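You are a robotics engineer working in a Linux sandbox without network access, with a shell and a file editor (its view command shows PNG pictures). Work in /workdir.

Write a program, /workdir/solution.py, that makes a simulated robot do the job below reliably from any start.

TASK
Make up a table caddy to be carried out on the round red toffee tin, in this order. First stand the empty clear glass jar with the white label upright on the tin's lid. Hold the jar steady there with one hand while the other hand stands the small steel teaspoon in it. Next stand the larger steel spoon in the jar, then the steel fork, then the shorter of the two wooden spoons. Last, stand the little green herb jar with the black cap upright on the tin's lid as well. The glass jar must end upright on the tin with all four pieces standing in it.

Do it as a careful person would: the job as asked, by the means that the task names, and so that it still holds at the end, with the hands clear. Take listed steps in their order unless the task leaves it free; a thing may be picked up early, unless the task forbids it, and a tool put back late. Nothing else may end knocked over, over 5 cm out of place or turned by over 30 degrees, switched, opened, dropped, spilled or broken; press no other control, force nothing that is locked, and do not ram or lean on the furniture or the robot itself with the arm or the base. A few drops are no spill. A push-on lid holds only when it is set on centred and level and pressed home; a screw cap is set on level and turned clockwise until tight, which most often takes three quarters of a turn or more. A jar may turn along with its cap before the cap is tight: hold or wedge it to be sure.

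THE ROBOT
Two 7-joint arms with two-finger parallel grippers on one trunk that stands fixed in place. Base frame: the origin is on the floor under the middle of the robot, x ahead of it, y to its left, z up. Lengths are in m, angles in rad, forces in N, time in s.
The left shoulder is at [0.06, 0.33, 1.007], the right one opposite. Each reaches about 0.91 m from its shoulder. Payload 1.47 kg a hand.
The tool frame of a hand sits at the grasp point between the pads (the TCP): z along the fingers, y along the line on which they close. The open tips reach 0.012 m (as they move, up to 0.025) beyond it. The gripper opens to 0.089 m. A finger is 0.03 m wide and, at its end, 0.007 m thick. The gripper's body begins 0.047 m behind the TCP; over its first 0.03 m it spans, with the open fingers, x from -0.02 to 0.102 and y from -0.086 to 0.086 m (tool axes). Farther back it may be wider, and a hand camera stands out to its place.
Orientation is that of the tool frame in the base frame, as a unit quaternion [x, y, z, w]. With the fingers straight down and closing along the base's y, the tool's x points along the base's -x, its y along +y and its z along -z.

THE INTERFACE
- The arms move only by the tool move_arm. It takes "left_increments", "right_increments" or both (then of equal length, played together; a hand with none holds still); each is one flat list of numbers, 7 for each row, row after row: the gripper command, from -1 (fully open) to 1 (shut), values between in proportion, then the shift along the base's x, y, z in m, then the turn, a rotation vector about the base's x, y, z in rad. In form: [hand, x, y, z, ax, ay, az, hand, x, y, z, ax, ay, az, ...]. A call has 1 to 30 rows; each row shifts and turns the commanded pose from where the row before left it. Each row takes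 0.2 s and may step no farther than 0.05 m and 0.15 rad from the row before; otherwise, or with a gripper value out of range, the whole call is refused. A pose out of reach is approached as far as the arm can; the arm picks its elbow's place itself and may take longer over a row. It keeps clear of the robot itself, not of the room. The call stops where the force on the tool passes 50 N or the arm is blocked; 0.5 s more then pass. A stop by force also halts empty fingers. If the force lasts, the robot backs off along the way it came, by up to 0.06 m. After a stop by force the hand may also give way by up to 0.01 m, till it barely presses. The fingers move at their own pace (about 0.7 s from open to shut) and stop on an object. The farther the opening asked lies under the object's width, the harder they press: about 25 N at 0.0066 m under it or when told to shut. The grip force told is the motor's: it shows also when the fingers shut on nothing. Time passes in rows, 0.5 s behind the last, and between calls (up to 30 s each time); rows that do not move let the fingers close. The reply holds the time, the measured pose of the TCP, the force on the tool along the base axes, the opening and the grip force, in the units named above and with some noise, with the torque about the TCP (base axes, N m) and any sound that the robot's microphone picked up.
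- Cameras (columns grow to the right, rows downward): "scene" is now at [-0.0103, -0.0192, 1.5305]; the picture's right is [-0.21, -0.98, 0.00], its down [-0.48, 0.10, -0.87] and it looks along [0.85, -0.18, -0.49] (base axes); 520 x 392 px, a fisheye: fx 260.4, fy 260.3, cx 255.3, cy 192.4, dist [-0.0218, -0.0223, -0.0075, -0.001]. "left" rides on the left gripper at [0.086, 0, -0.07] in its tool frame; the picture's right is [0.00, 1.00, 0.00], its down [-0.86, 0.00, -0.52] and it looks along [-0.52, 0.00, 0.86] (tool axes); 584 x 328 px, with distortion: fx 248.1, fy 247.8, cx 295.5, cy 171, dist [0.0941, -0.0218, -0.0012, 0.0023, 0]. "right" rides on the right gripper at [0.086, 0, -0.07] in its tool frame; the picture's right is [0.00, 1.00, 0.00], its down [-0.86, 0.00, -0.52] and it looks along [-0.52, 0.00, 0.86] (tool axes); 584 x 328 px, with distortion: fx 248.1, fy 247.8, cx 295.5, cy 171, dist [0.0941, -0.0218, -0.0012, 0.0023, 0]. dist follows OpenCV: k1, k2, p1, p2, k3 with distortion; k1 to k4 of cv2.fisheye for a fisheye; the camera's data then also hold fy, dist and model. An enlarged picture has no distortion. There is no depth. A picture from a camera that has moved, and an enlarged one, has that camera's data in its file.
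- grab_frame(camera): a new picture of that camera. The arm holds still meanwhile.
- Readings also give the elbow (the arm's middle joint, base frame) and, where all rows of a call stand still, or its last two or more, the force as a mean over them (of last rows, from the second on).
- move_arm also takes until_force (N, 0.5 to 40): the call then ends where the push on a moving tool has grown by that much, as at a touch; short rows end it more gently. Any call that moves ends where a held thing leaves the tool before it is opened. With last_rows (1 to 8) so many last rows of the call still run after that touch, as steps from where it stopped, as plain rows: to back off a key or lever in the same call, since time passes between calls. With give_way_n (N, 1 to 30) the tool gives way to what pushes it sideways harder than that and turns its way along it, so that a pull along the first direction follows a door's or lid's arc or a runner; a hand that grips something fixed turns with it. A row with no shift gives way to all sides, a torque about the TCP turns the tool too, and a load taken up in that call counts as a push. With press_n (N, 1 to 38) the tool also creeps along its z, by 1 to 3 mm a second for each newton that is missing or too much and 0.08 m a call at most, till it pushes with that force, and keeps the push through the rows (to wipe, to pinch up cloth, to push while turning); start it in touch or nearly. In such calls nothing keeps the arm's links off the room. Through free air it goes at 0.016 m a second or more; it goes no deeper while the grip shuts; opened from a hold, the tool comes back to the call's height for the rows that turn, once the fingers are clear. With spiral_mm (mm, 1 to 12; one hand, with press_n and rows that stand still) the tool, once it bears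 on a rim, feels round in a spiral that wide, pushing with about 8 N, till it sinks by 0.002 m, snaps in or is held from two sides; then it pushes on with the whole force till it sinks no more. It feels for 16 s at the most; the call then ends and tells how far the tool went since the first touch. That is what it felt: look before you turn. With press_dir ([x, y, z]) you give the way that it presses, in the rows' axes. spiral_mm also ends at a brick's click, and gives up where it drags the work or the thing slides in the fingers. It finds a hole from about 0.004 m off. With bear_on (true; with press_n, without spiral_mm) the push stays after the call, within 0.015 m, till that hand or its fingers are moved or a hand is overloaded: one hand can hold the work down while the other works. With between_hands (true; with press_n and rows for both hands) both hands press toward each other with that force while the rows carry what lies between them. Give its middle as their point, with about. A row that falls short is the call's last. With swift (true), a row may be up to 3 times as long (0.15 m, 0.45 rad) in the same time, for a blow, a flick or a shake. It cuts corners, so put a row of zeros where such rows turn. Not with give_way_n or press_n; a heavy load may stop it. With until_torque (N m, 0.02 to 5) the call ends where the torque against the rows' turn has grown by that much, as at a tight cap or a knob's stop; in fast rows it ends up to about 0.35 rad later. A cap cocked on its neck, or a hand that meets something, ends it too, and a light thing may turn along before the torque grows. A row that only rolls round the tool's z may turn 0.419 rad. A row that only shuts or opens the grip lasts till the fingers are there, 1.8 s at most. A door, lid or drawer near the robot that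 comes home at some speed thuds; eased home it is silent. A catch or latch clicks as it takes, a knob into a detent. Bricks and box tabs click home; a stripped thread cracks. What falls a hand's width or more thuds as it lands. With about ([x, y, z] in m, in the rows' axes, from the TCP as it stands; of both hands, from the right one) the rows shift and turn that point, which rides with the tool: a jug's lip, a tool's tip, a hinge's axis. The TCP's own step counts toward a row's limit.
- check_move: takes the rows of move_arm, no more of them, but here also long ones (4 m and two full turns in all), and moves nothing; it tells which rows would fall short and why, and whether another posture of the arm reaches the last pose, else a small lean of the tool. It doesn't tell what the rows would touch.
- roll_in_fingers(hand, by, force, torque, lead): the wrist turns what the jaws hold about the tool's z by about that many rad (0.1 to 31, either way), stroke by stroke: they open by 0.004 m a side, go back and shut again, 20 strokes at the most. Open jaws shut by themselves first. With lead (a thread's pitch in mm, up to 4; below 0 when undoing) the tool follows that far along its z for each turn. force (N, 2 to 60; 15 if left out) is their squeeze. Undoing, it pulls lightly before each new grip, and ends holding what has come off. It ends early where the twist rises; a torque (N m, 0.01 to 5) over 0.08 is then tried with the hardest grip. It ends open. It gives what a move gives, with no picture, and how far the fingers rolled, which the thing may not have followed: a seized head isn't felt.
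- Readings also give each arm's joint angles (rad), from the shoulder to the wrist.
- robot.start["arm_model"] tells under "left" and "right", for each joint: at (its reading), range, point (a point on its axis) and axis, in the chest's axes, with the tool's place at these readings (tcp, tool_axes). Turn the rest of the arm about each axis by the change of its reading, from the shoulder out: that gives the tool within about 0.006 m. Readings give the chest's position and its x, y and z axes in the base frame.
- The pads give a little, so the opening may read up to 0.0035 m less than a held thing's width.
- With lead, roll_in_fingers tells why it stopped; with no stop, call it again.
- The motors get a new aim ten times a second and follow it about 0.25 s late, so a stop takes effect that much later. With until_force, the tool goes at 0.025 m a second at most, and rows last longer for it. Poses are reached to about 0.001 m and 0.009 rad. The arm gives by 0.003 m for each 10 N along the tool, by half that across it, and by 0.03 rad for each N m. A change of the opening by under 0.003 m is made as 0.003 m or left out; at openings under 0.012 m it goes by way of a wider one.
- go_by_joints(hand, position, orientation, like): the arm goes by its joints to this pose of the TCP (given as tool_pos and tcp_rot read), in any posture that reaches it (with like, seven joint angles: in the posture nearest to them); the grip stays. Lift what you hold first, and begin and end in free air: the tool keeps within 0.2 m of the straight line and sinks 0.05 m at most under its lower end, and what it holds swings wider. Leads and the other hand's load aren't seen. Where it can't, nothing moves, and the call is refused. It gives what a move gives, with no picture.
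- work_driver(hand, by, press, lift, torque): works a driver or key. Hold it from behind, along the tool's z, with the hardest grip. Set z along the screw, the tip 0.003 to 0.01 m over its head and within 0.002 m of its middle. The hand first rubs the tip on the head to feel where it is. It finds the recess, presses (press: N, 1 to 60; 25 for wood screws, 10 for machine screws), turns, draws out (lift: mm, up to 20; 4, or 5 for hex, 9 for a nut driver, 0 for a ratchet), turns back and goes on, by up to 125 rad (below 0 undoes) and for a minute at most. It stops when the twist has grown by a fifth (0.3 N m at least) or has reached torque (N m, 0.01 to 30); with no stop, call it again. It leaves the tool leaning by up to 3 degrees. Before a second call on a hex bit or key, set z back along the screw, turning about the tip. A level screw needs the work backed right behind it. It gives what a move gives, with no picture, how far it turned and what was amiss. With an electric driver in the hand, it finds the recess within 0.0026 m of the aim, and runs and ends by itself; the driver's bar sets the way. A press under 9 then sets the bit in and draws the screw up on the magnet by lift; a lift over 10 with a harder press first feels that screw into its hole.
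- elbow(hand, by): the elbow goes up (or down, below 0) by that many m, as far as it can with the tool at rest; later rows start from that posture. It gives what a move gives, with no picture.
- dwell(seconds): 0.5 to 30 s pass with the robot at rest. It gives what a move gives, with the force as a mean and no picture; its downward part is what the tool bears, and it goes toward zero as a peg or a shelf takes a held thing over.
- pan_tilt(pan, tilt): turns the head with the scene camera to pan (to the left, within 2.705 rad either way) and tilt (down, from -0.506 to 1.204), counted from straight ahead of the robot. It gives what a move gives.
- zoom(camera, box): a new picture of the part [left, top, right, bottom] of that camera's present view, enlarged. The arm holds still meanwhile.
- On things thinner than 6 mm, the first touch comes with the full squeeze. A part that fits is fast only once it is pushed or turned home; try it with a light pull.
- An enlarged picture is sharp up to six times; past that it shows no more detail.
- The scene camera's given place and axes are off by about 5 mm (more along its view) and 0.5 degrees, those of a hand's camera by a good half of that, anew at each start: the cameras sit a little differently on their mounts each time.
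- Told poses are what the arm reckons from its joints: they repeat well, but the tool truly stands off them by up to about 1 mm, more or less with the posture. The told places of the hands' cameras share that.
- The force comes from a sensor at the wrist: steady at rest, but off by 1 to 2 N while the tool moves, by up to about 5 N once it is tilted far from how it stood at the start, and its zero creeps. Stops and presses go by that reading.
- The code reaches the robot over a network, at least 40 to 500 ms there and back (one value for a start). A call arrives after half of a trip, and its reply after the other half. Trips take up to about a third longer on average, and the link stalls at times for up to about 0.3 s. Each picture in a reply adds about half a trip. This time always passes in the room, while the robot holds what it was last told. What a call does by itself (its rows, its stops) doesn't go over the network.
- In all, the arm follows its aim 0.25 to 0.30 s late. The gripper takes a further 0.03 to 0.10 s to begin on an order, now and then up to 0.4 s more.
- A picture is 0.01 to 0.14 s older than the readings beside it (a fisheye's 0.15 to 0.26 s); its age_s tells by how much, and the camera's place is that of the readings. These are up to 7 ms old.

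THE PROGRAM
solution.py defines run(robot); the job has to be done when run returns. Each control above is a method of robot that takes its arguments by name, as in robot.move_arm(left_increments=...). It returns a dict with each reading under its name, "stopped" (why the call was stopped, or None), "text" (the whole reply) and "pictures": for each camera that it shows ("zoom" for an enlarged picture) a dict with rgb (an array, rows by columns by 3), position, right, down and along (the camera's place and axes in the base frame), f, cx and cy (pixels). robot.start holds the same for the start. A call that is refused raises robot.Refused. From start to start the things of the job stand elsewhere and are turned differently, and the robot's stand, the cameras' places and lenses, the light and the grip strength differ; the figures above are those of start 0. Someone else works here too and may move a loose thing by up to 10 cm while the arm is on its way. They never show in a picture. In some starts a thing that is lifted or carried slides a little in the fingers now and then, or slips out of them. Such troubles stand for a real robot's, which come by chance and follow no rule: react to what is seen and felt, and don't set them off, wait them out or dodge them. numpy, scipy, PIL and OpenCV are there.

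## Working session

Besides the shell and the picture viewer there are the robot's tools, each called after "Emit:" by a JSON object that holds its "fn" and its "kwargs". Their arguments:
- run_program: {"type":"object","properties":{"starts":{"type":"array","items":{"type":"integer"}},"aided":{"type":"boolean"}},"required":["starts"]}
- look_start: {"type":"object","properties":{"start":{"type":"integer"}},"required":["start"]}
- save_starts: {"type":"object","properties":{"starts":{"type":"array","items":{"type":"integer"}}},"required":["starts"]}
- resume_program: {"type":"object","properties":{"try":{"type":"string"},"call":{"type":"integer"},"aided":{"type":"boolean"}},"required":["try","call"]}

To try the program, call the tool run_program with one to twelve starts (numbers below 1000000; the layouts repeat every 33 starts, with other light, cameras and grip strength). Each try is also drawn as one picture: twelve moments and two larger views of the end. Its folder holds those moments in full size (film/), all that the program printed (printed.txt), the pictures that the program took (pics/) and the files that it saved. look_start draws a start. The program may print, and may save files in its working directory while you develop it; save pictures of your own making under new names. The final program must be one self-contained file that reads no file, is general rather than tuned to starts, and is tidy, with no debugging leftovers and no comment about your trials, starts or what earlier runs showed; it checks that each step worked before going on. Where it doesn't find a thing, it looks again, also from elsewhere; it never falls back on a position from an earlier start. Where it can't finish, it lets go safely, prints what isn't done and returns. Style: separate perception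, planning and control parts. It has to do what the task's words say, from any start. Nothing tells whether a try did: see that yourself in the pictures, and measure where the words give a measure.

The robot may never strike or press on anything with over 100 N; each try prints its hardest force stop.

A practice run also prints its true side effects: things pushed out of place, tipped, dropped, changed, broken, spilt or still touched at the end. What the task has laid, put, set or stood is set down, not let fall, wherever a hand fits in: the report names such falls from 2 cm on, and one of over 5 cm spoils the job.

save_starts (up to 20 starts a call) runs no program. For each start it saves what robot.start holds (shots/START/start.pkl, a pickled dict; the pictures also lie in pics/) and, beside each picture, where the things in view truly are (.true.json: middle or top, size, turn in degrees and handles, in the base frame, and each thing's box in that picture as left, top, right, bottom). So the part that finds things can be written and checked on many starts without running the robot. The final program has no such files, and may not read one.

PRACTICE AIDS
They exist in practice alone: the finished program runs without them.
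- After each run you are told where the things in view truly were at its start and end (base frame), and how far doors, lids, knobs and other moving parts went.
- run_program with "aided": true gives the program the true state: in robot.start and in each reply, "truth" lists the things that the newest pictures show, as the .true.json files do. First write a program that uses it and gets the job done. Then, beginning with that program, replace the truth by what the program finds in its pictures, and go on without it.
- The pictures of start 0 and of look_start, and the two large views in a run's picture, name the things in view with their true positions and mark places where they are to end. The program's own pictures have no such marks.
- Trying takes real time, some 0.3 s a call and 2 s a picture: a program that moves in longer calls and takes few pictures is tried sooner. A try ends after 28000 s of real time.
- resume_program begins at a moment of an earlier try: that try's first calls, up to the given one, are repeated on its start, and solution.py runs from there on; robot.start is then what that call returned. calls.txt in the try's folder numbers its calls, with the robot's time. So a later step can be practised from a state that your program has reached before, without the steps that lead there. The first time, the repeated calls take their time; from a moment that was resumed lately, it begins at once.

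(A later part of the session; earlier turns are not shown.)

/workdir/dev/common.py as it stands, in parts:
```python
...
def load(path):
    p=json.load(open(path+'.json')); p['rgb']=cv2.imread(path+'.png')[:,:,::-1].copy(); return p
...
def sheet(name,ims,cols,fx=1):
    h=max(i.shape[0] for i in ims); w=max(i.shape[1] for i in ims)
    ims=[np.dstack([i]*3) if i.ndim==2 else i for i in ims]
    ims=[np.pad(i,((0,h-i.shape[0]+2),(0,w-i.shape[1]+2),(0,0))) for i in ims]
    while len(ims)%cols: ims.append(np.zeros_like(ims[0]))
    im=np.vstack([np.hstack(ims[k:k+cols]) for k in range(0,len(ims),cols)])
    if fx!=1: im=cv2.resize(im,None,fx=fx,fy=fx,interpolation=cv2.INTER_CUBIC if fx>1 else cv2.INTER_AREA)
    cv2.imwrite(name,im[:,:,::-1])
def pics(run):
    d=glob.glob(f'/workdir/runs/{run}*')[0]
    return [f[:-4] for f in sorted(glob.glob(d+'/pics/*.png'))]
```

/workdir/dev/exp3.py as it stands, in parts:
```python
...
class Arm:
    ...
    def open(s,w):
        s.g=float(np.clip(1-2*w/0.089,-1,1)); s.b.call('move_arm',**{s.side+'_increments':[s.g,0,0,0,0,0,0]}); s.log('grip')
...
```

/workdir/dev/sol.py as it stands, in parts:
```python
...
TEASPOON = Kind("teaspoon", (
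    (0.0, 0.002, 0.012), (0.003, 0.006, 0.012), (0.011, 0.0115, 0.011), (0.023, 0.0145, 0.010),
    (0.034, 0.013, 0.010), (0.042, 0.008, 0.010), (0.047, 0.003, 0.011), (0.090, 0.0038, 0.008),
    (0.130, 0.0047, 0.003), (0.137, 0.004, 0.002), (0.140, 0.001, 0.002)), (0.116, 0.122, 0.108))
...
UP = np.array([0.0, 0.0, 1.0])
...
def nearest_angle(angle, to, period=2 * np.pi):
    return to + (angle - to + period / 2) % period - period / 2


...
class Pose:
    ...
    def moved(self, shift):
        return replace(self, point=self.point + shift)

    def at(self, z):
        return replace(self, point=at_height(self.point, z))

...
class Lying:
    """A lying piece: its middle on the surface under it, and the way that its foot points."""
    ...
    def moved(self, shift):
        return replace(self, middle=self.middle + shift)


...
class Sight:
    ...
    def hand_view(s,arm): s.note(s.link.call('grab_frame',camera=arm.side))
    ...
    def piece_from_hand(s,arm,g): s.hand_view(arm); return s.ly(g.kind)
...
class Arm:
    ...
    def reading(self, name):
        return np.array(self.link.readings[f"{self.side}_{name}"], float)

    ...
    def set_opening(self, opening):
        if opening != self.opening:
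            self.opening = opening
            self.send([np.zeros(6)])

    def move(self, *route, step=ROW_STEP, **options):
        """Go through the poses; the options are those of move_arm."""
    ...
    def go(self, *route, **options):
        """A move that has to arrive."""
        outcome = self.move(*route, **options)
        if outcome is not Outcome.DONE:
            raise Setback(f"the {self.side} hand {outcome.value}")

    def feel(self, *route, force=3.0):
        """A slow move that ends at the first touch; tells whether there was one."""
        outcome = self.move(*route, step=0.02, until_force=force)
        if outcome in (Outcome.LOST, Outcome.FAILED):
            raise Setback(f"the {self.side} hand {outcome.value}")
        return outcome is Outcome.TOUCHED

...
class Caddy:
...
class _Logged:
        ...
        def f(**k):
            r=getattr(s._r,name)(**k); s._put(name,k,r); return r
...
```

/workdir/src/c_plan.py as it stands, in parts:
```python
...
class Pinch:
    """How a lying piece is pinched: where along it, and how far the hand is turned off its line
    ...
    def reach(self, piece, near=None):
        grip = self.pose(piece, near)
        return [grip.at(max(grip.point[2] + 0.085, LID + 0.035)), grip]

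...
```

Emit:
{"fn": "run_program", "kwargs": {"starts": [11,19,4,13], "aided": true}}

```text
start 11: the program ran to its end; ended at 616 s after 269 calls; force stops 0; side effects: glass jar tipped; lime was pushed out of place; picture: runs/007_start11/film.png
truly, at the start (base frame, m): glass jar middle [0.694, -0.234, 0.967], turned 119.0 degrees; tin of toffees middle [0.507, -0.106, 0.949], turned -179.0 degrees; teaspoon middle [0.53, -0.23, 0.917], turned 0.0 degrees; glass jar top [0.694, -0.234, 0.914], turned 119.0 degrees; spoon middle [0.455, 0.14, 0.919], turned -90.0 degrees; fork middle [0.52, 0.15, 0.921], turned -90.0 degrees; short wooden spoon middle [0.39, 0.15, 0.916], turned 0.0 degrees; spice jar middle [0.383, -0.249, 0.959], turned 101.0 degrees; blender plug middle [0.612, 0.057, 0.927], turned -58.0 degrees; scouring sponge middle [0.58, 0.31, 0.924]; salt lid middle [0.678, -0.112, 1.048], turned -142.0 degrees; tomato middle [0.654, 0.274, 0.954], turned 110.0 degrees; lime middle [0.696, 0.212, 0.96], turned -89.0 degrees; apricot middle [0.643, 0.316, 0.949], turned -90.0 degrees; courgette middle [0.731, 0.132, 0.95], turned -90.0 degrees; salt canister middle [0.678, -0.112, 0.981], turned -142.0 degrees
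truly, at the end (base frame, m): glass jar middle [0.445, 0.176, 0.96], turned 129.0 degrees; tin of toffees middle [0.507, -0.106, 0.949], turned -179.0 degrees; teaspoon middle [0.637, -0.247, 0.917], turned 6.0 degrees; glass jar top [0.394, 0.162, 0.953], turned 129.0 degrees; spoon middle [0.454, 0.14, 0.919], turned -90.0 degrees; fork middle [0.521, 0.151, 0.921], turned -90.0 degrees; short wooden spoon middle [0.387, 0.15, 0.916], turned 2.0 degrees; spice jar middle [0.483, -0.157, 1.037], turned 98.0 degrees; front left ring knob middle [0.364, -0.452, 0.812], turned to 0.0 degrees (shut 0.0, open 180.0); scouring sponge middle [0.58, 0.31, 0.924]; front right ring knob middle [0.364, -0.524, 0.812], turned to 0.0 degrees (shut 0.0, open 180.0); rear left ring knob middle [0.364, -0.596, 0.812], turned to 0.0 degrees (shut 0.0, open 180.0); apricot middle [0.644, 0.316, 0.949], turned -90.0 degrees; tomato middle [0.671, 0.358, 0.955], turned 160.0 degrees; tomato middle [0.655, 0.275, 0.954], turned 110.0 degrees; rear right ring knob middle [0.364, -0.668, 0.812], turned to 0.0 degrees (shut 0.0, open 180.0)
truly, parts that move: cutlery drawer slides from 0 (shut) to 370 (open) mm: 0 at the start, 0 to 0 on the way, 0 at the end; front left ring knob turns from 0 (shut) to 180 (open) degrees: 0 at the start, 0 to 0 on the way, 0 at the end; front right ring knob turns from 0 (shut) to 180 (open) degrees: 0 at the start, 0 to 0 on the way, 0 at the end; rear left ring knob turns from 0 (shut) to 180 (open) degrees: 0 at the start, 0 to 0 on the way, 0 at the end; rear right ring knob turns from 0 (shut) to 180 (open) degrees: 0 at the start, 0 to 0 on the way, 0 at the end; utensil drawer slides from 0 (shut) to 370 (open) mm: 0 at the start, 0 to 0 on the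 way, 0 at the end
teaspoon: the fingers did not close on the teaspoon
teaspoon: the fingers did not close on the teaspoon
teaspoon: the fingers did not close on the teaspoon
teaspoon: the fingers did not close on the teaspoon
teaspoon: the fingers did not close on the teaspoon
teaspoon: the fingers did not close on the teaspoon
teaspoon: the fingers did not close on the teaspoon
spoon: the finger did not come down on the spoon
spoon: there is no room at the spoon
spoon: there is no room at the spoon
spoon: there is no room at the spoon
spoon: there is no room at the spoon
spoon: there is no room at the spoon
spoon: there is no room at the spoon
fork: the left hand was stopped or fell short
fork: the left hand was stopped or fell short
fork: the left hand was stopped or fell short
fork: the left hand was stopped or fell short
fork: the left hand was stopped or fell short
fork: the left hand was stopped or fell short
fork: the left hand was stopped or fell short
short wooden spoon: there is no room at the short wooden spoon
short wooden spoon: there is no room at the short wooden spoon
short wooden spoon: there is no room at the short wooden spoon
short wooden spoon: there is no room at the short wooden spoon
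short wooden spoon: there is no room at the short wooden spoon
short wooden spoon: there is no room at the short wooden spoon
short wooden spoon: there is no room at the short wooden spoon

start 19: the program ran to its end; ended at 167 s after 83 calls; force stops 0; side effects: glass jar tipped; picture: runs/007_start19/film.png
truly, at the start (base frame, m): glass jar middle [0.757, -0.174, 0.967], turned 107.0 degrees; tin of toffees middle [0.53, -0.03, 0.949], turned -90.0 degrees; teaspoon middle [0.58, -0.18, 0.917], turned 0.0 degrees; glass jar top [0.757, -0.174, 0.914], turned 107.0 degrees; spoon middle [0.505, 0.19, 0.919], turned -90.0 degrees; fork middle [0.57, 0.2, 0.921], turned -90.0 degrees; short wooden spoon middle [0.44, 0.2, 0.916], turned 0.0 degrees; spice jar middle [0.437, -0.173, 0.959], turned 51.0 degrees
truly, at the end (base frame, m): glass jar middle [0.685, -0.153, 0.952], turned -134.0 degrees; tin of toffees middle [0.53, -0.03, 0.949], turned -90.0 degrees; teaspoon middle [0.579, -0.177, 0.917], turned -4.0 degrees; glass jar top [0.642, -0.121, 0.951], turned -134.0 degrees; spoon middle [0.505, 0.19, 0.919], turned -90.0 degrees; fork middle [0.57, 0.2, 0.921], turned -90.0 degrees; short wooden spoon middle [0.44, 0.2, 0.916], turned 0.0 degrees; spice jar middle [0.437, -0.173, 0.959], turned 51.0 degrees; front left ring knob middle [0.414, -0.402, 0.812], turned to 0.0 degrees (shut 0.0, open 180.0); front right ring knob middle [0.414, -0.474, 0.812], turned to 0.0 degrees (shut 0.0, open 180.0); rear left ring knob middle [0.414, -0.546, 0.812], turned to 0.0 degrees (shut 0.0, open 180.0); scouring sponge middle [0.63, 0.36, 0.924]; rear right ring knob middle [0.414, -0.618, 0.812], turned to 0.0 degrees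 (shut 0.0, open 180.0); apricot middle [0.693, 0.366, 0.949], turned -90.0 degrees; tomato middle [0.704, 0.324, 0.954], turned 110.0 degrees; tomato middle [0.72, 0.407, 0.955], turned 160.0 degrees
truly, parts that move: front left ring knob turns from 0 (shut) to 180 (open) degrees: 0 at the start, 0 to 0 on the way, 0 at the end; front right ring knob turns from 0 (shut) to 180 (open) degrees: 0 at the start, 0 to 0 on the way, 0 at the end; rear left ring knob turns from 0 (shut) to 180 (open) degrees: 0 at the start, 0 to 0 on the way, 0 at the end; rear right ring knob turns from 0 (shut) to 180 (open) degrees: 0 at the start, 0 to 0 on the way, 0 at the end; utensil drawer slides from 0 (shut) to 370 (open) mm: 0 at the start, 0 to 0 on the way, 0 at the end
glass jar: the right hand lost its load
glass jar: a finger came down on the glass jar
glass jar: a finger came down on the glass jar
glass jar: a finger came down on the glass jar
glass jar: a finger came down on the glass jar
glass jar: a finger came down on the glass jar
glass jar: a finger came down on the glass jar

start 4: the program ran to its end; ended at 561 s after 272 calls; force stops 0; side effects: glass jar tipped; lime was pushed out of place; picture: runs/007_start4/film.png
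truly, at the start (base frame, m): glass jar middle [0.695, -0.184, 0.967], turned 111.0 degrees; tin of toffees middle [0.48, -0.03, 0.949], turned -90.0 degrees; teaspoon middle [0.54, -0.185, 0.917], turned -24.0 degrees; glass jar top [0.695, -0.184, 0.914], turned 111.0 degrees; spoon middle [0.455, 0.19, 0.919], turned -90.0 degrees; fork middle [0.52, 0.2, 0.921], turned -90.0 degrees; short wooden spoon middle [0.39, 0.2, 0.916], turned 0.0 degrees; spice jar middle [0.42, -0.173, 0.959], turned -99.0 degrees; salt lid middle [0.678, -0.062, 1.048], turned -142.0 degrees; salt canister middle [0.678, -0.062, 0.981], turned -142.0 degrees
truly, at the end (base frame, m): glass jar middle [0.476, 0.258, 0.954], turned 54.0 degrees; tin of toffees middle [0.48, -0.03, 0.949], turned -90.0 degrees; teaspoon middle [0.546, -0.183, 0.917], turned -12.0 degrees; glass jar top [0.424, 0.271, 0.956], turned 54.0 degrees; spoon middle [0.455, 0.19, 0.919], turned -90.0 degrees; fork middle [0.521, 0.199, 0.921], turned -90.0 degrees; short wooden spoon middle [0.499, 0.103, 0.924], turned -118.0 degrees; spice jar middle [0.457, -0.081, 1.037], turned -93.0 degrees; front left ring knob middle [0.364, -0.402, 0.812], turned to 0.0 degrees (shut 0.0, open 180.0); scouring sponge middle [0.58, 0.36, 0.924]; front right ring knob middle [0.364, -0.474, 0.812], turned to 0.0 degrees (shut 0.0, open 180.0); rear left ring knob middle [0.364, -0.546, 0.812], turned to 0.0 degrees (shut 0.0, open 180.0); apricot middle [0.644, 0.366, 0.949], turned -90.0 degrees; tomato middle [0.654, 0.324, 0.954], turned 110.0 degrees; tomato middle [0.67, 0.408, 0.955], turned 160.0 degrees; rear right ring knob middle [0.364, -0.618, 0.812], turned to 0.0 degrees (shut 0.0, open 180.0)
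truly, parts that move: cutlery drawer slides from 0 (shut) to 370 (open) mm: 0 at the start, 0 to 0 on the way, 0 at the end; front left ring knob turns from 0 (shut) to 180 (open) degrees: 0 at the start, 0 to 0 on the way, 0 at the end; front right ring knob turns from 0 (shut) to 180 (open) degrees: 0 at the start, 0 to 0 on the way, 0 at the end; rear left ring knob turns from 0 (shut) to 180 (open) degrees: 0 at the start, 0 to 0 on the way, 0 at the end; rear right ring knob turns from 0 (shut) to 180 (open) degrees: 0 at the start, 0 to 0 on the way, 0 at the end; utensil drawer slides from 0 (shut) to 370 (open) mm: 0 at the start, 0 to 0 on the way, 0 at the end
teaspoon: the fingers did not close on the teaspoon
teaspoon: the fingers did not close on the teaspoon
teaspoon: the fingers did not close on the teaspoon
teaspoon: there is no way to the teaspoon
teaspoon: the right hand was stopped or fell short
teaspoon: the right hand was stopped or fell short
teaspoon: the fingers did not close on the teaspoon
spoon: the finger did not come down on the spoon
spoon: there is no room at the spoon
spoon: there is no room at the spoon
spoon: there is no room at the spoon
spoon: there is no room at the spoon
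spoon: there is no room at the spoon
spoon: there is no room at the spoon
fork: the left hand was stopped or fell short
fork: the left hand was stopped or fell short
fork: the left hand was stopped or fell short
fork: the left hand was stopped or fell short
fork: the left hand was stopped or fell short
fork: the left hand was stopped or fell short
fork: the left hand was stopped or fell short

start 13: the program ran to its end; ended at 275 s after 150 calls; force stops 0; side effects: none; picture: runs/007_start13/film.png
truly, at the start (base frame, m): glass jar middle [0.709, -0.115, 0.967], turned -2.0 degrees; tin of toffees middle [0.48, 0.02, 0.949], turned -90.0 degrees; teaspoon middle [0.53, -0.13, 0.917], turned 0.0 degrees; glass jar top [0.709, -0.115, 0.914], turned -2.0 degrees; spoon middle [0.455, 0.24, 0.919], turned -90.0 degrees; fork middle [0.52, 0.25, 0.921], turned -90.0 degrees; short wooden spoon middle [0.39, 0.25, 0.916], turned 0.0 degrees; spice jar middle [0.387, -0.116, 0.959], turned -63.0 degrees; salt lid middle [0.678, -0.012, 1.048], turned -142.0 degrees; blender plug middle [0.612, 0.157, 0.927], turned -58.0 degrees; salt canister middle [0.678, -0.012, 0.981], turned -142.0 degrees
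truly, at the end (base frame, m): glass jar middle [0.501, 0.033, 1.045], turned -3.0 degrees; tin of toffees middle [0.48, 0.02, 0.949], turned -90.0 degrees; teaspoon middle [0.51, 0.021, 1.055], turned -137.0 degrees; glass jar top [0.501, 0.033, 0.992], turned -3.0 degrees; spoon middle [0.51, 0.01, 1.078], turned 138.0 degrees; fork middle [0.503, 0.019, 1.077], turned 114.0 degrees; short wooden spoon middle [0.511, 0.013, 1.105], turned 21.0 degrees; spice jar middle [0.456, -0.031, 1.037], turned -89.0 degrees; scouring sponge middle [0.58, 0.41, 0.924]; front right ring knob middle [0.364, -0.424, 0.812], turned to 0.0 degrees (shut 0.0, open 180.0); front left ring knob middle [0.364, -0.352, 0.812], turned to 0.0 degrees (shut 0.0, open 180.0); rear left ring knob middle [0.364, -0.496, 0.812], turned to 0.0 degrees (shut 0.0, open 180.0); rear right ring knob middle [0.364, -0.568, 0.812], turned to 0.0 degrees (shut 0.0, open 180.0); apricot middle [0.643, 0.416, 0.949], turned -90.0 degrees; tomato middle [0.654, 0.374, 0.954], turned 110.0 degrees; tomato middle [0.67, 0.457, 0.955], turned 160.0 degrees
truly, parts that move: front right ring knob turns from 0 (shut) to 180 (open) degrees: 0 at the start, 0 to 0 on the way, 0 at the end; front left ring knob turns from 0 (shut) to 180 (open) degrees: 0 at the start, 0 to 0 on the way, 0 at the end; rear left ring knob turns from 0 (shut) to 180 (open) degrees: 0 at the start, 0 to 0 on the way, 0 at the end; rear right ring knob turns from 0 (shut) to 180 (open) degrees: 0 at the start, 0 to 0 on the way, 0 at the end; utensil drawer slides from 0 (shut) to 370 (open) mm: 0 at the start, 0 to 0 on the way, 0 at the end; cutlery drawer slides from 0 (shut) to 370 (open) mm: 0 at the start, 0 to 0 on the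 way, 0 at the end; oven heat knob turns from 0 (shut) to 220 (open) degrees: 0 at the start, 0 to 0 on the way, 0 at the end
spoon: the fingers did not reach the worktop beside the spoon
```

```bash
cd /workdir/dev; cat > lg.py <<'E'
import sys,json,glob,numpy as np
from scipy.spatial.transform import Rotation as R
def log(run): return [json.loads(l) for l in open(glob.glob(f'/workdir/runs/{run}*')[0]+'/log.jsonl')]
def pose(d,h):
    M=R.from_quat(d[h+'_tcp_rot']).as_matrix(); az=np.arctan2(M[0,1],-M[1,1]); l=np.arctan2(M[:2,2]@[np.cos(az),np.sin(az)],-M[2,2])
    return '%s(%.3f %.3f %.3f|%4.0f %2.0f) g%.1f F%s'%(h[0].upper(),*d[h+'_tool_pos'],np.degrees(az),np.degrees(l),d[h+'_finger_gap']*1e3,np.round(d[h+'_force']).astype(int).tolist())
if __name__=='__main__':
    L=log(sys.argv[1]); a,b=int(sys.argv[2]),int(sys.argv[3]); names=sys.argv[4:]
    for d in L[a:b]:
        st=[s for s in d['stack'] if s.split(':')[0] not in('f','call','send','run_rows','move','attempt','make','run','<module>','_run')][:3]
        s='%d %s %s'%(d['n'],d['call'][:6],'<'.join(x.split(':')[0][:9] if i<len(st)-1 else x for i,x in enumerate(st[:2])))
        if 'left_tool_pos' in d and d['call']!='pan_tilt':
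            hs=[h for h in('left','right') if h+'_increments' in d['args'] or d['args'].get('hand')==h]
            s+=' t%.0f '%d['clock']+' '.join(pose(d,h) for h in hs)+(' STOP '+d['stopped'][:28] if d.get('stopped') else '')+(' '+str(d['heard'])[:30] if d['heard'] else '')
        for t in d.get('truth',[]):
            if t['name'] in names and 'centre' in t and d['pics']: s+=' [%s %s %.0f]'%(t['name'][:5],np.round(t['centre'],3).tolist(),t['yaw'])
        print(s)
E
python3 lg.py 007_start19 8 26 'glass jar'; echo; python3 lg.py 007_start4 14 56 'glass jar' teaspoon
```

```text
8 zoom close_up<half [glass [0.757, -0.174, 0.967] 107]
9 move_a go<begin t20 R(0.494 -0.041 1.125|  17 31) g88.8 F[0, 0, 0]
10 grab_f hand_view<tin_from_ [glass [0.757, -0.174, 0.967] 107]
11 move_a go<stand_gla t22 R(0.720 -0.174 1.111|   0 31) g88.8 F[0, 0, 0]
12 grab_f hand_view<glass_fro [glass [0.757, -0.174, 0.967] 107]
13 move_a go<stand_gla t30 R(0.756 -0.172 1.083|  17 48) g88.8 F[0, 0, 0]
14 grab_f hand_view<glass_fro [glass [0.757, -0.174, 0.967] 107]
15 move_a feel<stand_gla t34 R(0.756 -0.173 1.006|  17 48) g88.8 F[0, 0, 0]
16 move_a set_openi<grip t36 R(0.756 -0.173 1.007|  17 49) g84.0 F[0, 0, 0]
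17 move_a go<stand_gla t37 R(0.756 -0.173 1.027|  17 49) g84.0 F[0, 0, -2]
18 move_a go<stand_gla t41 R(0.583 -0.037 1.110|   3 49) g0.0 F[0, 0, 0] STOP stopped in row 13 (right han
19 move_a set_openi<_run_code t42 R(0.583 -0.038 1.109|   3 49) g20.0 F[0, 0, 0]
20 move_a park<_run_code t43 R(0.583 -0.037 1.125|   3 49) g20.0 F[0, 0, 0]
21 move_a park<_run_code t47 R(0.329 -0.420 1.150|   0 17) g20.0 F[0, 0, 0]
22 zoom close_up<half [glass [0.685, -0.153, 0.952] -134]
23 zoom close_up<half [glass [0.685, -0.153, 0.952] -134]
24 move_a set_openi<stand_gla t49 R(0.330 -0.420 1.150|   0 17) g88.8 F[0, 0, 0]
25 move_a go<stand_gla t53 R(0.648 -0.153 1.108|  -0 31) g88.8 F[0, 0, 0]

14 grab_f hand_view<glass_fro [glass [0.695, -0.184, 0.967] 111] [teasp [0.54, -0.185, 0.917] -24]
15 move_a feel<stand_gla t35 R(0.695 -0.183 1.006|  21 49) g88.9 F[0, 0, 0]
16 move_a set_openi<grip t37 R(0.696 -0.184 1.007|  21 49) g83.5 F[0, -2, 2]
17 move_a go<stand_gla t38 R(0.695 -0.183 1.025|  21 49) g83.5 F[0, 0, -3]
18 move_a go<stand_gla t42 R(0.492 -0.004 1.109|   0 49) g83.5 F[0, 0, -2]
19 zoom close_up<stand_gla [glass [0.491, -0.003, 1.07] 91] [teasp [0.54, -0.185, 0.917] -24]
20 move_a feel<stand_gla t46 R(0.492 -0.004 1.084|   0 49) g83.5 F[0, 0, 0] STOP stopped in row 3 (right hand
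21 move_a set_openi<stand_gla t47 R(0.492 -0.004 1.084|   0 49) g88.9 F[0, 0, 0]
22 move_a go<stand_gla t49 R(0.491 -0.004 1.144|   0 49) g88.9 F[0, 0, 0]
23 move_a go<stand_gla t50 R(0.455 -0.004 1.188|   0 31) g88.9 F[0, 0, 0]
24 grab_f hand_view<glass_fro [glass [0.491, -0.002, 1.045] 91] [teasp [0.54, -0.185, 0.917] -24]
25 move_a park<stand_gla t52 R(0.455 -0.004 1.188|  -0 31) g88.9 F[0, 0, 0]
26 move_a park<stand_gla t56 R(0.330 -0.420 1.150|   0 17) g88.9 F[0, 1, 0]
27 zoom close_up<half [glass [0.491, -0.002, 1.045] 91] [teasp [0.54, -0.185, 0.917] -24]
28 zoom close_up<glass_on_ [glass [0.491, -0.002, 1.045] 91] [teasp [0.54, -0.185, 0.917] -24]
29 move_a go<steady_gl t62 L(0.490 0.079 1.035| -89 85) g88.9 F[1, 0, 0]
30 grab_f hand_view<steady_gl [glass [0.491, -0.002, 1.045] 91] [teasp [0.54, -0.185, 0.917] -24]
31 move_a feel<steady_gl t67 L(0.491 0.004 1.035| -89 85) g88.9 F[2, 0, -1]
32 move_a set_openi<grip t68 L(0.490 0.004 1.035| -89 85) g83.1 F[2, 0, 0]
33 move_a set_openi<stand_pie t70 R(0.330 -0.420 1.150|   0 17) g29.6 F[0, 0, 0]
34 move_a go<stand_pie t76 R(0.508 -0.172 1.024| 141  8) g29.6 F[0, 0, 0]
35 grab_f hand_view<piece_fro [glass [0.491, -0.002, 1.045] 91] [teasp [0.54, -0.185, 0.917] -24]
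36 move_a go<stand_pie t77 R(0.508 -0.172 1.024| 141  8) g29.6 F[0, 0, 0]
37 move_a feel<stand_pie t82 R(0.508 -0.172 0.937| 141  8) g29.6 F[0, 0, 1] STOP stopped in row 5 (right hand
38 move_a go<stand_pie t83 R(0.508 -0.172 0.937| 141  8) g29.6 F[0, 0, 0]
39 move_a set_openi<grip t85 R(0.508 -0.172 0.937| 141  8) g2.7 F[0, 0, 1]
40 move_a set_openi<_run_code t86 R(0.508 -0.172 0.937| 141  9) g22.6 F[0, 0, 0]
41 move_a park<_run_code t88 R(0.507 -0.172 1.125| 141  8) g22.6 F[0, 0, 0]
42 move_a park<_run_code t93 R(0.329 -0.420 1.149|   0 17) g22.6 F[0, 0, 0]
43 zoom close_up<half [glass [0.491, -0.002, 1.045] 91] [teasp [0.541, -0.185, 0.917] -20]
44 zoom close_up<glass_on_ [glass [0.491, -0.002, 1.045] 91] [teasp [0.541, -0.185, 0.917] -20]
45 move_a set_openi<stand_pie t96 R(0.330 -0.420 1.149|   0 17) g30.0 F[0, 0, 0]
46 move_a go<stand_pie t102 R(0.508 -0.175 1.022| 146  9) g30.0 F[0, 0, 0]
47 grab_f hand_view<piece_fro [glass [0.491, -0.002, 1.045] 91] [teasp [0.541, -0.185, 0.917] -20]
48 move_a go<stand_pie t104 R(0.508 -0.175 1.022| 146  9) g30.0 F[0, 0, 0]
49 move_a feel<stand_pie t108 R(0.509 -0.174 0.937| 146  9) g30.0 F[0, 0, 1] STOP stopped in row 5 (right hand
50 move_a go<stand_pie t110 R(0.509 -0.174 0.937| 146  9) g30.0 F[0, 0, 0]
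51 move_a set_openi<grip t111 R(0.509 -0.174 0.937| 146  8) g2.7 F[0, 0, 1]
52 move_a set_openi<_run_code t112 R(0.509 -0.174 0.937| 146  8) g22.6 F[0, 0, 0]
53 move_a park<_run_code t114 R(0.508 -0.174 1.125| 146  8) g22.6 F[0, 0, 0]
54 move_a park<_run_code t120 R(0.330 -0.420 1.150|   0 17) g22.6 F[0, 0, 0]
55 zoom close_up<half [glass [0.491, -0.002, 1.045] 91] [teasp [0.543, -0.184, 0.917] -16]
```

```bash
cd /workdir/dev; python3 lg.py 007_start11 27 62 teaspoon | cut -c1-150; echo; python3 lg.py 007_start13 56 84 spoon | cut -c1-150
```

```text
27 zoom close_up<half [teasp [0.53, -0.23, 0.917] 0]
28 zoom close_up<glass_on_ [teasp [0.53, -0.23, 0.917] 0]
29 move_a set_openi<slide_int t61 R(0.330 -0.419 1.150|   0 17) g29.7 F[0, 0, -1]
30 move_a go<slide_int t65 R(0.536 -0.230 1.023| -90  0) g29.7 F[0, 0, -1]
31 grab_f hand_view<piece_fro [teasp [0.53, -0.23, 0.917] 0]
32 move_a set_openi<slide_int t67 R(0.536 -0.230 1.023| -90  0) g0.0 F[0, 0, -1]
33 move_a go<slide_int t68 R(0.536 -0.230 1.023| -90  0) g0.0 F[0, 0, -1]
34 move_a feel<slide_int t73 R(0.536 -0.230 0.947| -90  0) g0.0 F[0, 0, 0] STOP stopped in row 5 (right hand
35 move_a go<slide_int t76 R(0.641 -0.257 0.947| -89  0) g0.0 F[-4, 1, 5]
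36 move_a go<slide_int t78 R(0.642 -0.257 1.020| -90 -0) g0.0 F[0, 0, 0]
37 move_a park<slide_int t80 R(0.643 -0.258 1.122| -90 -0) g0.0 F[1, 0, -1]
38 move_a park<slide_int t84 R(0.331 -0.422 1.147|  -0 17) g0.0 F[0, 0, -1]
39 zoom close_up<half [teasp [0.634, -0.255, 0.917] 2]
40 move_a go<steady_gl t93 L(0.517 0.003 1.033| -89 85) g88.8 F[0, -1, 0]
41 grab_f hand_view<steady_gl [teasp [0.634, -0.255, 0.917] 2]
42 move_a feel<steady_gl t98 L(0.519 -0.072 1.033| -89 85) g88.8 F[0, -1, 0]
43 move_a set_openi<grip t100 L(0.518 -0.072 1.033| -89 85) g83.2 F[0, -1, 0]
44 move_a set_openi<stand_pie t101 R(0.331 -0.421 1.147|  -1 17) g30.0 F[0, 0, -1]
45 move_a go<stand_pie t108 R(0.588 -0.260 1.020| 174  0) g30.0 F[0, 0, 0]
46 grab_f hand_view<piece_fro [teasp [0.634, -0.255, 0.917] 2]
47 move_a go<stand_pie t109 R(0.588 -0.260 1.020| 174  0) g30.0 F[0, 0, -1]
48 move_a feel<stand_pie t114 R(0.588 -0.259 0.935| 174  0) g30.0 F[0, 0, 0] STOP stopped in row 5 (right hand
49 move_a go<stand_pie t115 R(0.587 -0.259 0.935| 174  0) g30.0 F[0, 0, 0]
50 move_a set_openi<grip t117 R(0.588 -0.259 0.935| 174  0) g3.6 F[0, 0, 0]
51 move_a set_openi<_run_code t118 R(0.588 -0.259 0.935| 174  0) g24.1 F[0, 0, 0]
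52 move_a park<_run_code t120 R(0.587 -0.259 1.124| 174  0) g24.1 F[0, 0, -1]
53 move_a park<_run_code t126 R(0.331 -0.422 1.150|  -1 17) g24.1 F[0, 0, -1]
54 zoom close_up<half [teasp [0.634, -0.252, 0.917] 5]
55 zoom close_up<glass_on_ [teasp [0.634, -0.252, 0.917] 5]
56 move_a set_openi<stand_pie t133 R(0.331 -0.422 1.150|  -0 17) g30.0 F[0, 0, -1]
57 move_a go<stand_pie t140 R(0.588 -0.257 1.023| 177  0) g30.0 F[1, 0, -1]
58 grab_f hand_view<piece_fro [teasp [0.634, -0.252, 0.917] 5]
59 move_a go<stand_pie t142 R(0.588 -0.257 1.023| 177  0) g30.0 F[1, 0, 0]
60 move_a feel<stand_pie t146 R(0.588 -0.257 0.935| 177  0) g30.0 F[0, 0, 0] STOP stopped in row 5 (right hand
61 move_a go<stand_pie t147 R(0.588 -0.257 0.935| 177  0) g30.0 F[0, 0, 0]

56 move_a go<stand_pie t105 R(0.497 0.054 1.244|  62 76) g9.2 F[-1, 2, -1]
57 zoom close_up<stand_pie [spoon [0.455, 0.24, 0.919] -90]
58 move_a feel<stand_pie t112 R(0.492 0.044 1.110|  62 76) g9.2 F[-1, 2, 0] STOP stopped in row 8 (right hand
59 move_a set_openi<stand_pie t113 R(0.493 0.044 1.111|  62 76) g24.0 F[0, 2, 2]
60 move_a go<stand_pie t114 R(0.469 0.000 1.130|  62 76) g24.0 F[-1, 2, -1]
61 move_a park<stand_pie t115 R(0.469 0.000 1.130|  62 76) g24.0 F[0, 2, 0]
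62 move_a park<stand_pie t118 R(0.380 -0.340 1.179|  62 76) g24.0 F[-1, 2, -1]
63 go_by_ park<stand_pie t123 R(0.330 -0.420 1.150|   0 17) g24.0 F[1, 0, 0]
64 move_a set_openi<let_go_of t124 L(0.493 0.051 1.034| -90 85) g88.8 F[1, -1, 1]
65 move_a let_go_of<stand_pie t126 L(0.492 0.141 1.034| -90 85) g88.8 F[1, -1, 1]
66 move_a park<let_go_of t127 L(0.492 0.141 1.125| -90 85) g88.8 F[1, -1, 1]
67 move_a park<let_go_of t131 L(0.329 0.420 1.150|   0 17) g88.8 F[0, 0, 0]
68 zoom close_up<half [spoon [0.455, 0.24, 0.919] -90]
69 zoom close_up<glass_on_ [spoon [0.455, 0.24, 0.919] -90]
70 move_a set_openi<stand_pie t133 L(0.330 0.420 1.150|  -0 17) g29.6 F[0, 0, 0]
71 move_a go<stand_pie t137 L(0.455 0.280 1.023|  90  0) g29.6 F[0, 0, 1]
72 grab_f hand_view<piece_fro [spoon [0.455, 0.24, 0.919] -90]
73 move_a go<stand_pie t138 L(0.455 0.281 1.023|  90  0) g29.6 F[0, 0, 0]
74 move_a feel<stand_pie t142 L(0.455 0.281 0.951|  90  0) g29.6 F[0, 0, 1] STOP stopped in row 5 (left hand)
75 move_a set_openi<_run_code t143 L(0.455 0.281 0.951|  90  0) g49.6 F[0, 0, 0]
76 move_a park<_run_code t144 L(0.454 0.280 1.125|  90  0) g49.6 F[0, 0, -1]
77 move_a park<_run_code t147 L(0.329 0.419 1.149|  -0 17) g49.6 F[0, 0, 0]
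78 move_a set_openi<_run_code t148 R(0.330 -0.420 1.150|   0 17) g44.0 F[0, 0, 0]
79 zoom close_up<half [spoon [0.483, 0.329, 0.919] -91]
80 zoom close_up<glass_on_ [spoon [0.483, 0.329, 0.919] -91]
81 move_a set_openi<stand_pie t150 L(0.330 0.419 1.149|   0 17) g29.6 F[0, 0, 0]
82 move_a go<stand_pie t154 L(0.483 0.370 1.023|  89 -0) g29.6 F[0, 0, 0]
83 grab_f hand_view<piece_fro [spoon [0.483, 0.329, 0.919] -91]
```

```bash
cd /workdir; cat > dev/build.sh <<'E'
#!/bin/bash
cd /workdir
see=$(ls src/b_*.py)
case $1 in
 aid) cat src/a_head.py $see dev/aid.py src/c_plan.py src/d_control.py src/e_job.py dev/logger.py > solution.py;;
 exp) cat src/a_head.py $see dev/aid.py src/c_plan.py src/d_control.py src/e_job.py $2 dev/logger.py > solution.py;;
 real) cat src/a_head.py $see src/c_plan.py src/d_control.py src/e_job.py $2 dev/logger.py > solution.py;;
 log) cat src/a_head.py $see src/c_plan.py src/d_control.py src/e_job.py dev/logger.py > solution.py;;
 final) cat src/a_head.py $see src/c_plan.py src/d_control.py src/e_job.py > solution.py;;
esac
python3 -m py_compile solution.py && cp solution.py dev/sol.py
E
cat > dev/xa.py <<'E'

def run(robot):
    c=Caddy(robot); a=c.right; S=c.sight; a.opening=0.03; a.pose=replace(a.pose,azimuth=nearest_angle(a.pose.azimuth,3.0))
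    for along,lean,skew,dz in ((0.116,0,-0.14,-0.001),(0.116,0,-0.14,-0.002),(0.104,0,-0.14,0.0004),(0.104,0,-0.25,-0.001),(0.116,0.15,-0.14,-0.001),(0.104,0.15,-0.25,-0.001),(0.116,0,-0.02,0.0004),(0.122,0.15,0,0.0)):
        pc=S.piece_from_hand(a,Lying(TEASPOON,0,0)); P=Pinch(along,lean,skew); h,g=P.reach(pc,3.0)
        try:
            a.go(h); a.go(g.moved(0.02*UP)); a.feel(g.moved(-0.006*UP)); z=a.pose.point[2]; a.go(a.pose.moved(dz*UP)); f=a.reading('force')[2]; a.set_opening(0.0); g1=a.gap; f2=a.reading('force')[2]
            S.hand_view(a); y1=S.T['teaspoon']['yaw']
            o=a.move(a.pose.moved(0.02*UP),step=0.01); S.hand_view(a); t=S.T['teaspoon']
            print(along,lean,skew,dz,'yaw0 %.0f hand %.0f z %.4f F %.1f %.1f gap %.1f yaw %.0f lifted: gap %.1f yaw %.0f z %.3f'%(np.degrees(pc.yaw),np.degrees(g.azimuth)-180,z,f,f2,g1*1e3,y1,a.gap*1e3,t['yaw'],t['centre'][2]),o.name)
            a.go(replace(a.pose,azimuth=2.95)); a.go(a.pose.at(z+0.001),step=0.01); a.set_opening(0.03); a.go(a.pose.moved(0.08*UP))
        except Setback as e: print(e); a.set_opening(0.03); a.move(h)
E
dev/build.sh exp dev/xa.py; sed -n 45,50p runs/007_start11/calls.txt | cut -c1-100
```

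```text
45 107.5 s move_arm
46 107.9 s grab_frame
47 109.2 s move_arm
48 113.9 s move_arm
49 115.0 s move_arm
50 117.0 s move_arm
```

Emit:
{"fn": "resume_program", "kwargs": {"try": "007_start11", "call": 47, "aided": true}}

```text
start 11: the program ran to its end; ended at 240 s after 104 calls; force stops 0; side effects: glass jar is still touched; picture: runs/008_start11/film.png
truly, at the start (base frame, m): glass jar middle [0.694, -0.234, 0.967], turned 119.0 degrees; tin of toffees middle [0.507, -0.106, 0.949], turned -179.0 degrees; teaspoon middle [0.53, -0.23, 0.917], turned 0.0 degrees; glass jar top [0.694, -0.234, 0.914], turned 119.0 degrees; spoon middle [0.455, 0.14, 0.919], turned -90.0 degrees; fork middle [0.52, 0.15, 0.921], turned -90.0 degrees; short wooden spoon middle [0.39, 0.15, 0.916], turned 0.0 degrees; spice jar middle [0.383, -0.249, 0.959], turned 101.0 degrees; blender plug middle [0.612, 0.057, 0.927], turned -58.0 degrees; scouring sponge middle [0.58, 0.31, 0.924]; salt lid middle [0.678, -0.112, 1.048], turned -142.0 degrees; tomato middle [0.654, 0.274, 0.954], turned 110.0 degrees; lime middle [0.696, 0.212, 0.96], turned -89.0 degrees; apricot middle [0.643, 0.316, 0.949], turned -90.0 degrees; courgette middle [0.731, 0.132, 0.95], turned -90.0 degrees; salt canister middle [0.678, -0.112, 0.981], turned -142.0 degrees
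truly, at the end (base frame, m): glass jar middle [0.518, -0.078, 1.045], turned 91.0 degrees; tin of toffees middle [0.507, -0.106, 0.949], turned -179.0 degrees; teaspoon middle [0.636, -0.222, 0.917], turned 6.0 degrees; glass jar top [0.518, -0.078, 0.992], turned 91.0 degrees; spoon middle [0.455, 0.14, 0.919], turned -90.0 degrees; fork middle [0.52, 0.15, 0.921], turned -90.0 degrees; short wooden spoon middle [0.39, 0.15, 0.916], turned 0.0 degrees; spice jar middle [0.383, -0.249, 0.959], turned 101.0 degrees; salt lid middle [0.678, -0.112, 1.048], turned -142.0 degrees; salt canister middle [0.678, -0.112, 0.981], turned -142.0 degrees; blender plug middle [0.612, 0.057, 0.927], turned -58.0 degrees; icing sugar tub middle [0.745, -0.097, 0.974], turned -120.0 degrees; flat grater middle [0.81, -0.196, 1.061], turned -114.0 degrees; slotted wooden block middle [0.746, 0.005, 1.008], turned -90.0 degrees; utensil drawer middle [0.561, -0.045, 0.775], slid to 0.0 (shut 0.0, open 0.37); utensil pot middle [0.85, -0.225, 1.0], turned -90.0 degrees
truly, parts that move: cutlery drawer slides from 0 (shut) to 370 (open) mm: 0 at the start, 0 to 0 on the way, 0 at the end; front left ring knob turns from 0 (shut) to 180 (open) degrees: 0 at the start, 0 to 0 on the way, 0 at the end; front right ring knob turns from 0 (shut) to 180 (open) degrees: 0 at the start, 0 to 0 on the way, 0 at the end; rear left ring knob turns from 0 (shut) to 180 (open) degrees: 0 at the start, 0 to 0 on the way, 0 at the end; rear right ring knob turns from 0 (shut) to 180 (open) degrees: 0 at the start, 0 to 0 on the way, 0 at the end; utensil drawer slides from 0 (shut) to 370 (open) mm: 0 at the start, 0 to 0 on the way, 0 at the end
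0.116 0 -0.14 -0.001 yaw0 2 hand -6 z 0.9352 F 2.0 2.2 gap 3.6 yaw 0 lifted: gap 0.0 yaw 4 z 0.917 LOST
0.116 0 -0.14 -0.002 yaw0 1 hand -7 z 0.9352 F 2.8 3.5 gap 8.7 yaw -5 lifted: gap 3.6 yaw -1 z 0.939 DONE
0.104 0 -0.14 0.0004 yaw0 1 hand -7 z 0.9352 F -0.7 0.3 gap 2.8 yaw 3 lifted: gap 2.8 yaw 3 z 0.940 DONE
0.104 0 -0.25 -0.001 yaw0 8 hand -6 z 0.9352 F 1.5 2.1 gap 2.8 yaw 4 lifted: gap 2.8 yaw 4 z 0.941 DONE
0.116 0.15 -0.14 -0.001 yaw0 7 hand -1 z 0.9372 F 1.7 2.2 gap 3.6 yaw 6 lifted: gap 3.6 yaw 6 z 0.940 DONE
0.104 0.15 -0.25 -0.001 yaw0 1 hand -13 z 0.9372 F 1.8 1.8 gap 2.8 yaw -3 lifted: gap 2.8 yaw -3 z 0.940 DONE
0.116 0 -0.02 0.0004 yaw0 6 hand 5 z 0.9473 F -0.3 -0.1 gap 0.0 yaw 6 lifted: gap 0.0 yaw 6 z 0.917 DONE
0.122 0.15 0 0.0 yaw0 6 hand 6 z 0.9460 F 0.2 -0.6 gap 0.0 yaw 6 lifted: gap 0.0 yaw 6 z 0.917 DONE
```

```bash
cd /workdir/dev; python3 - <<'E'
from common import *
from lg import log
L=log('007_start13')
P={int(p.split('/')[-1][:3]):p for p in pics('007_start13')}
idx=[d['n'] for d in L if d['call']=='zoom' and 'stand_piece' in d['stack'][3]]
print(idx,sorted(P))
ims=[load(P[n])['rgb'] for n in idx[0::2]]
bg=load(P[69])['rgb']
sheet('v.png',ims,4,0.7)
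E
```

```text
[29, 69, 80, 99, 118] [0, 2, 9, 10, 12, 15, 18, 25, 31, 36, 37, 41, 51, 54, 61, 71, 73, 87, 88, 92, 100, 101, 105, 114, 116, 123, 124, 128, 136, 138, 145, 146, 149, 157, 159, 166, 167, 170, 182]Traceback (most recent call last):
  File "<stdin>", line 7, in <module>
KeyError: 29
```

View /workdir/dev/v.png

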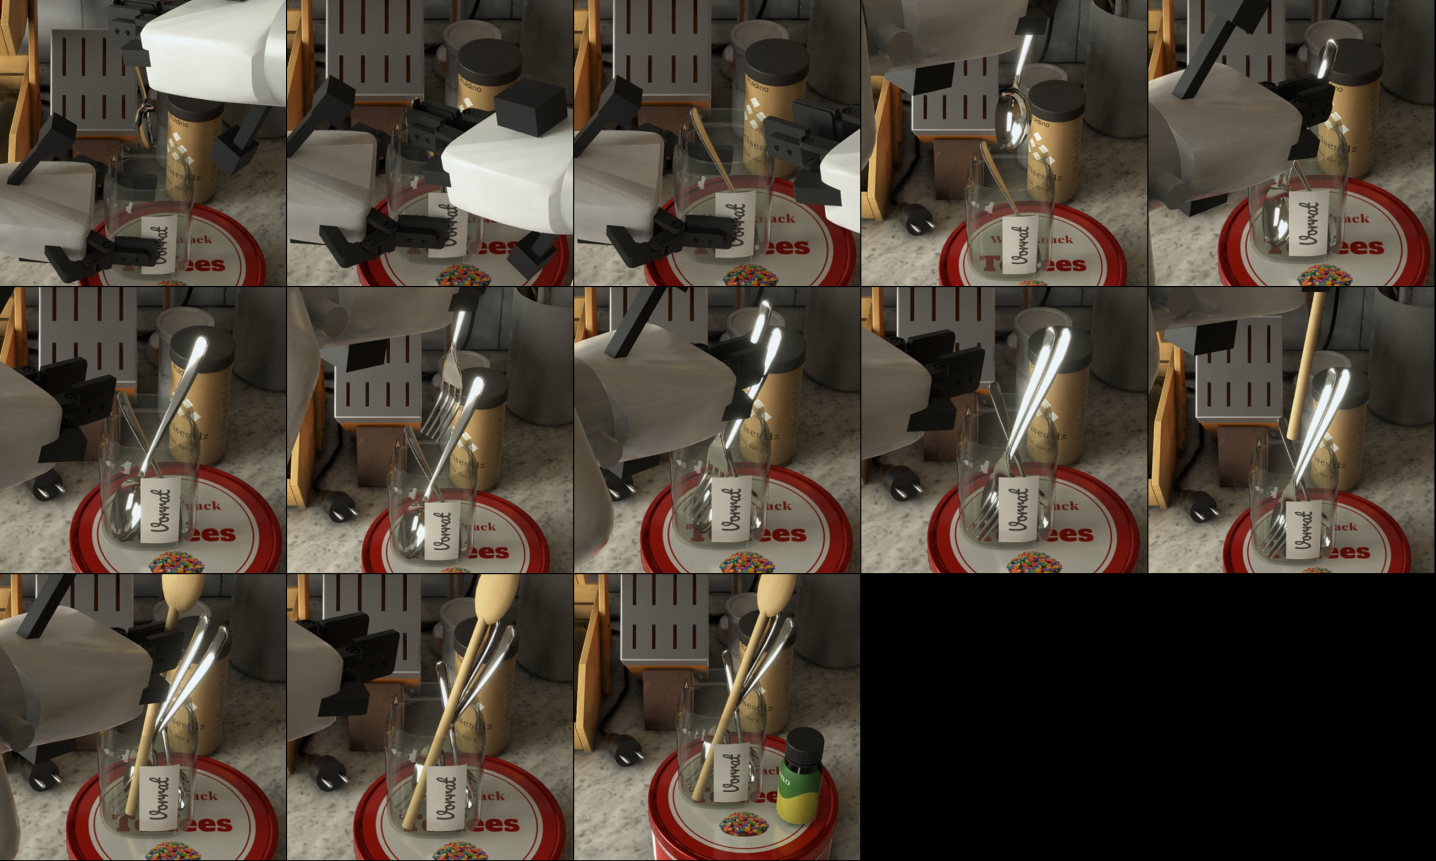

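```bash
cd /workdir/dev; cat >> lg.py <<'E'
def shots(run):
    """calls with pictures: (log entry, picture path, last readings)"""
    d=glob.glob(f'/workdir/runs/{run}*')[0]; P=[f[:-4] for f in sorted(glob.glob(d+'/pics/*.png'),key=lambda f:int(f.split('/')[-1].split('_')[0])) if not f.split('/')[-1].startswith('000_')]
    out=[]; last={}; L=log(run)
    for e in L:
        if 'left_tool_pos' in e: last=e
        if e['n'] and e['pics']: out.append((e,last))
    P=P[len(P)-len(out):]
    return [(e,p,l) for (e,l),p in zip(out,P)]
def fn(e): return [s.split(':')[0] for s in e['stack']]
E
python3 - <<'E'
import re
s=open('/workdir/dev/lg.py').read()
a=s.index("if __name__"); b=s.index("def shots")
open('/workdir/dev/lg.py','w').write(s[:a]+s[b:]+s[a:b])
E
python3 - <<'E'
from common import *
from lg import *
S=shots('007_start13')
Z=[(e,p) for e,p,l in S if e['call']=='zoom' and fn(e)[1:3]==['close_up','stand_piece']]
print([fn(e)[:4] for e,p,l in S][:3],len(Z))
sheet('v.png',[load(p)['rgb'] for e,p in Z[0::2]],4,0.7)
E
```

```text
[['call', 'turn_head', 'begin', 'make'], ['call', 'close_up', 'half', 'survey'], ['call', 'close_up', 'half', 'survey']] 8
```

View /workdir/dev/v.png

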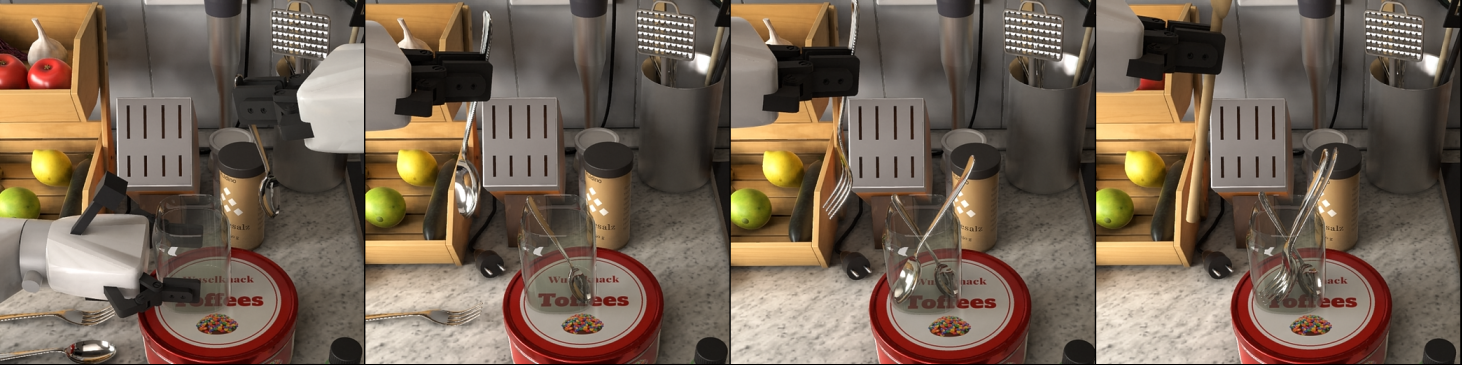

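```bash
cd /workdir/dev; python3 - <<'E'
from common import *
from lg import *
S=shots('007_start13')
out=[]
for i,(e,p,l) in enumerate(S):
    if e['call']=='zoom' and fn(e)[1:3]==['close_up','stand_piece'] and fn(S[i-1][0])[1]=='hand_view':
        a=load(p); b=load(S[i+1][1])
        j=max(k for k in range(i) if 'glass_on_lid' in fn(S[k][0])); g=load(S[j][1])
        def warp(src,dst):
            s=dst['f']/src['f']; M=np.array([[s,0,dst['cx']-s*src['cx']],[0,s,dst['cy']-s*src['cy']]]); return cv2.warpAffine(src['rgb'],M,(520,520),flags=cv2.INTER_CUBIC)
        G=lambda x:cv2.GaussianBlur(x.astype(np.float32),(0,0),1.2)
        d=np.abs(G(a['rgb'])-G(warp(g,a))).max(-1); d2=np.abs(G(a['rgb'])-G(b['rgb'])).max(-1)
        out.append((np.clip(d*5,0,255).astype(np.uint8),np.clip(d2*5,0,255).astype(np.uint8))); print(a['f'],g['f'],np.median(d),np.median(d2))
sheet('v.png',[o[0] for o in out]+[o[1] for o in out],4,0.6)
E
```

```text
873.8 951.9 24.115746 1.5337944
873.8 951.9 5.722744 1.9695091
880.2 951.9 6.0005493 2.3559074
874.6 958.4 4.1192436 1.8019028
```

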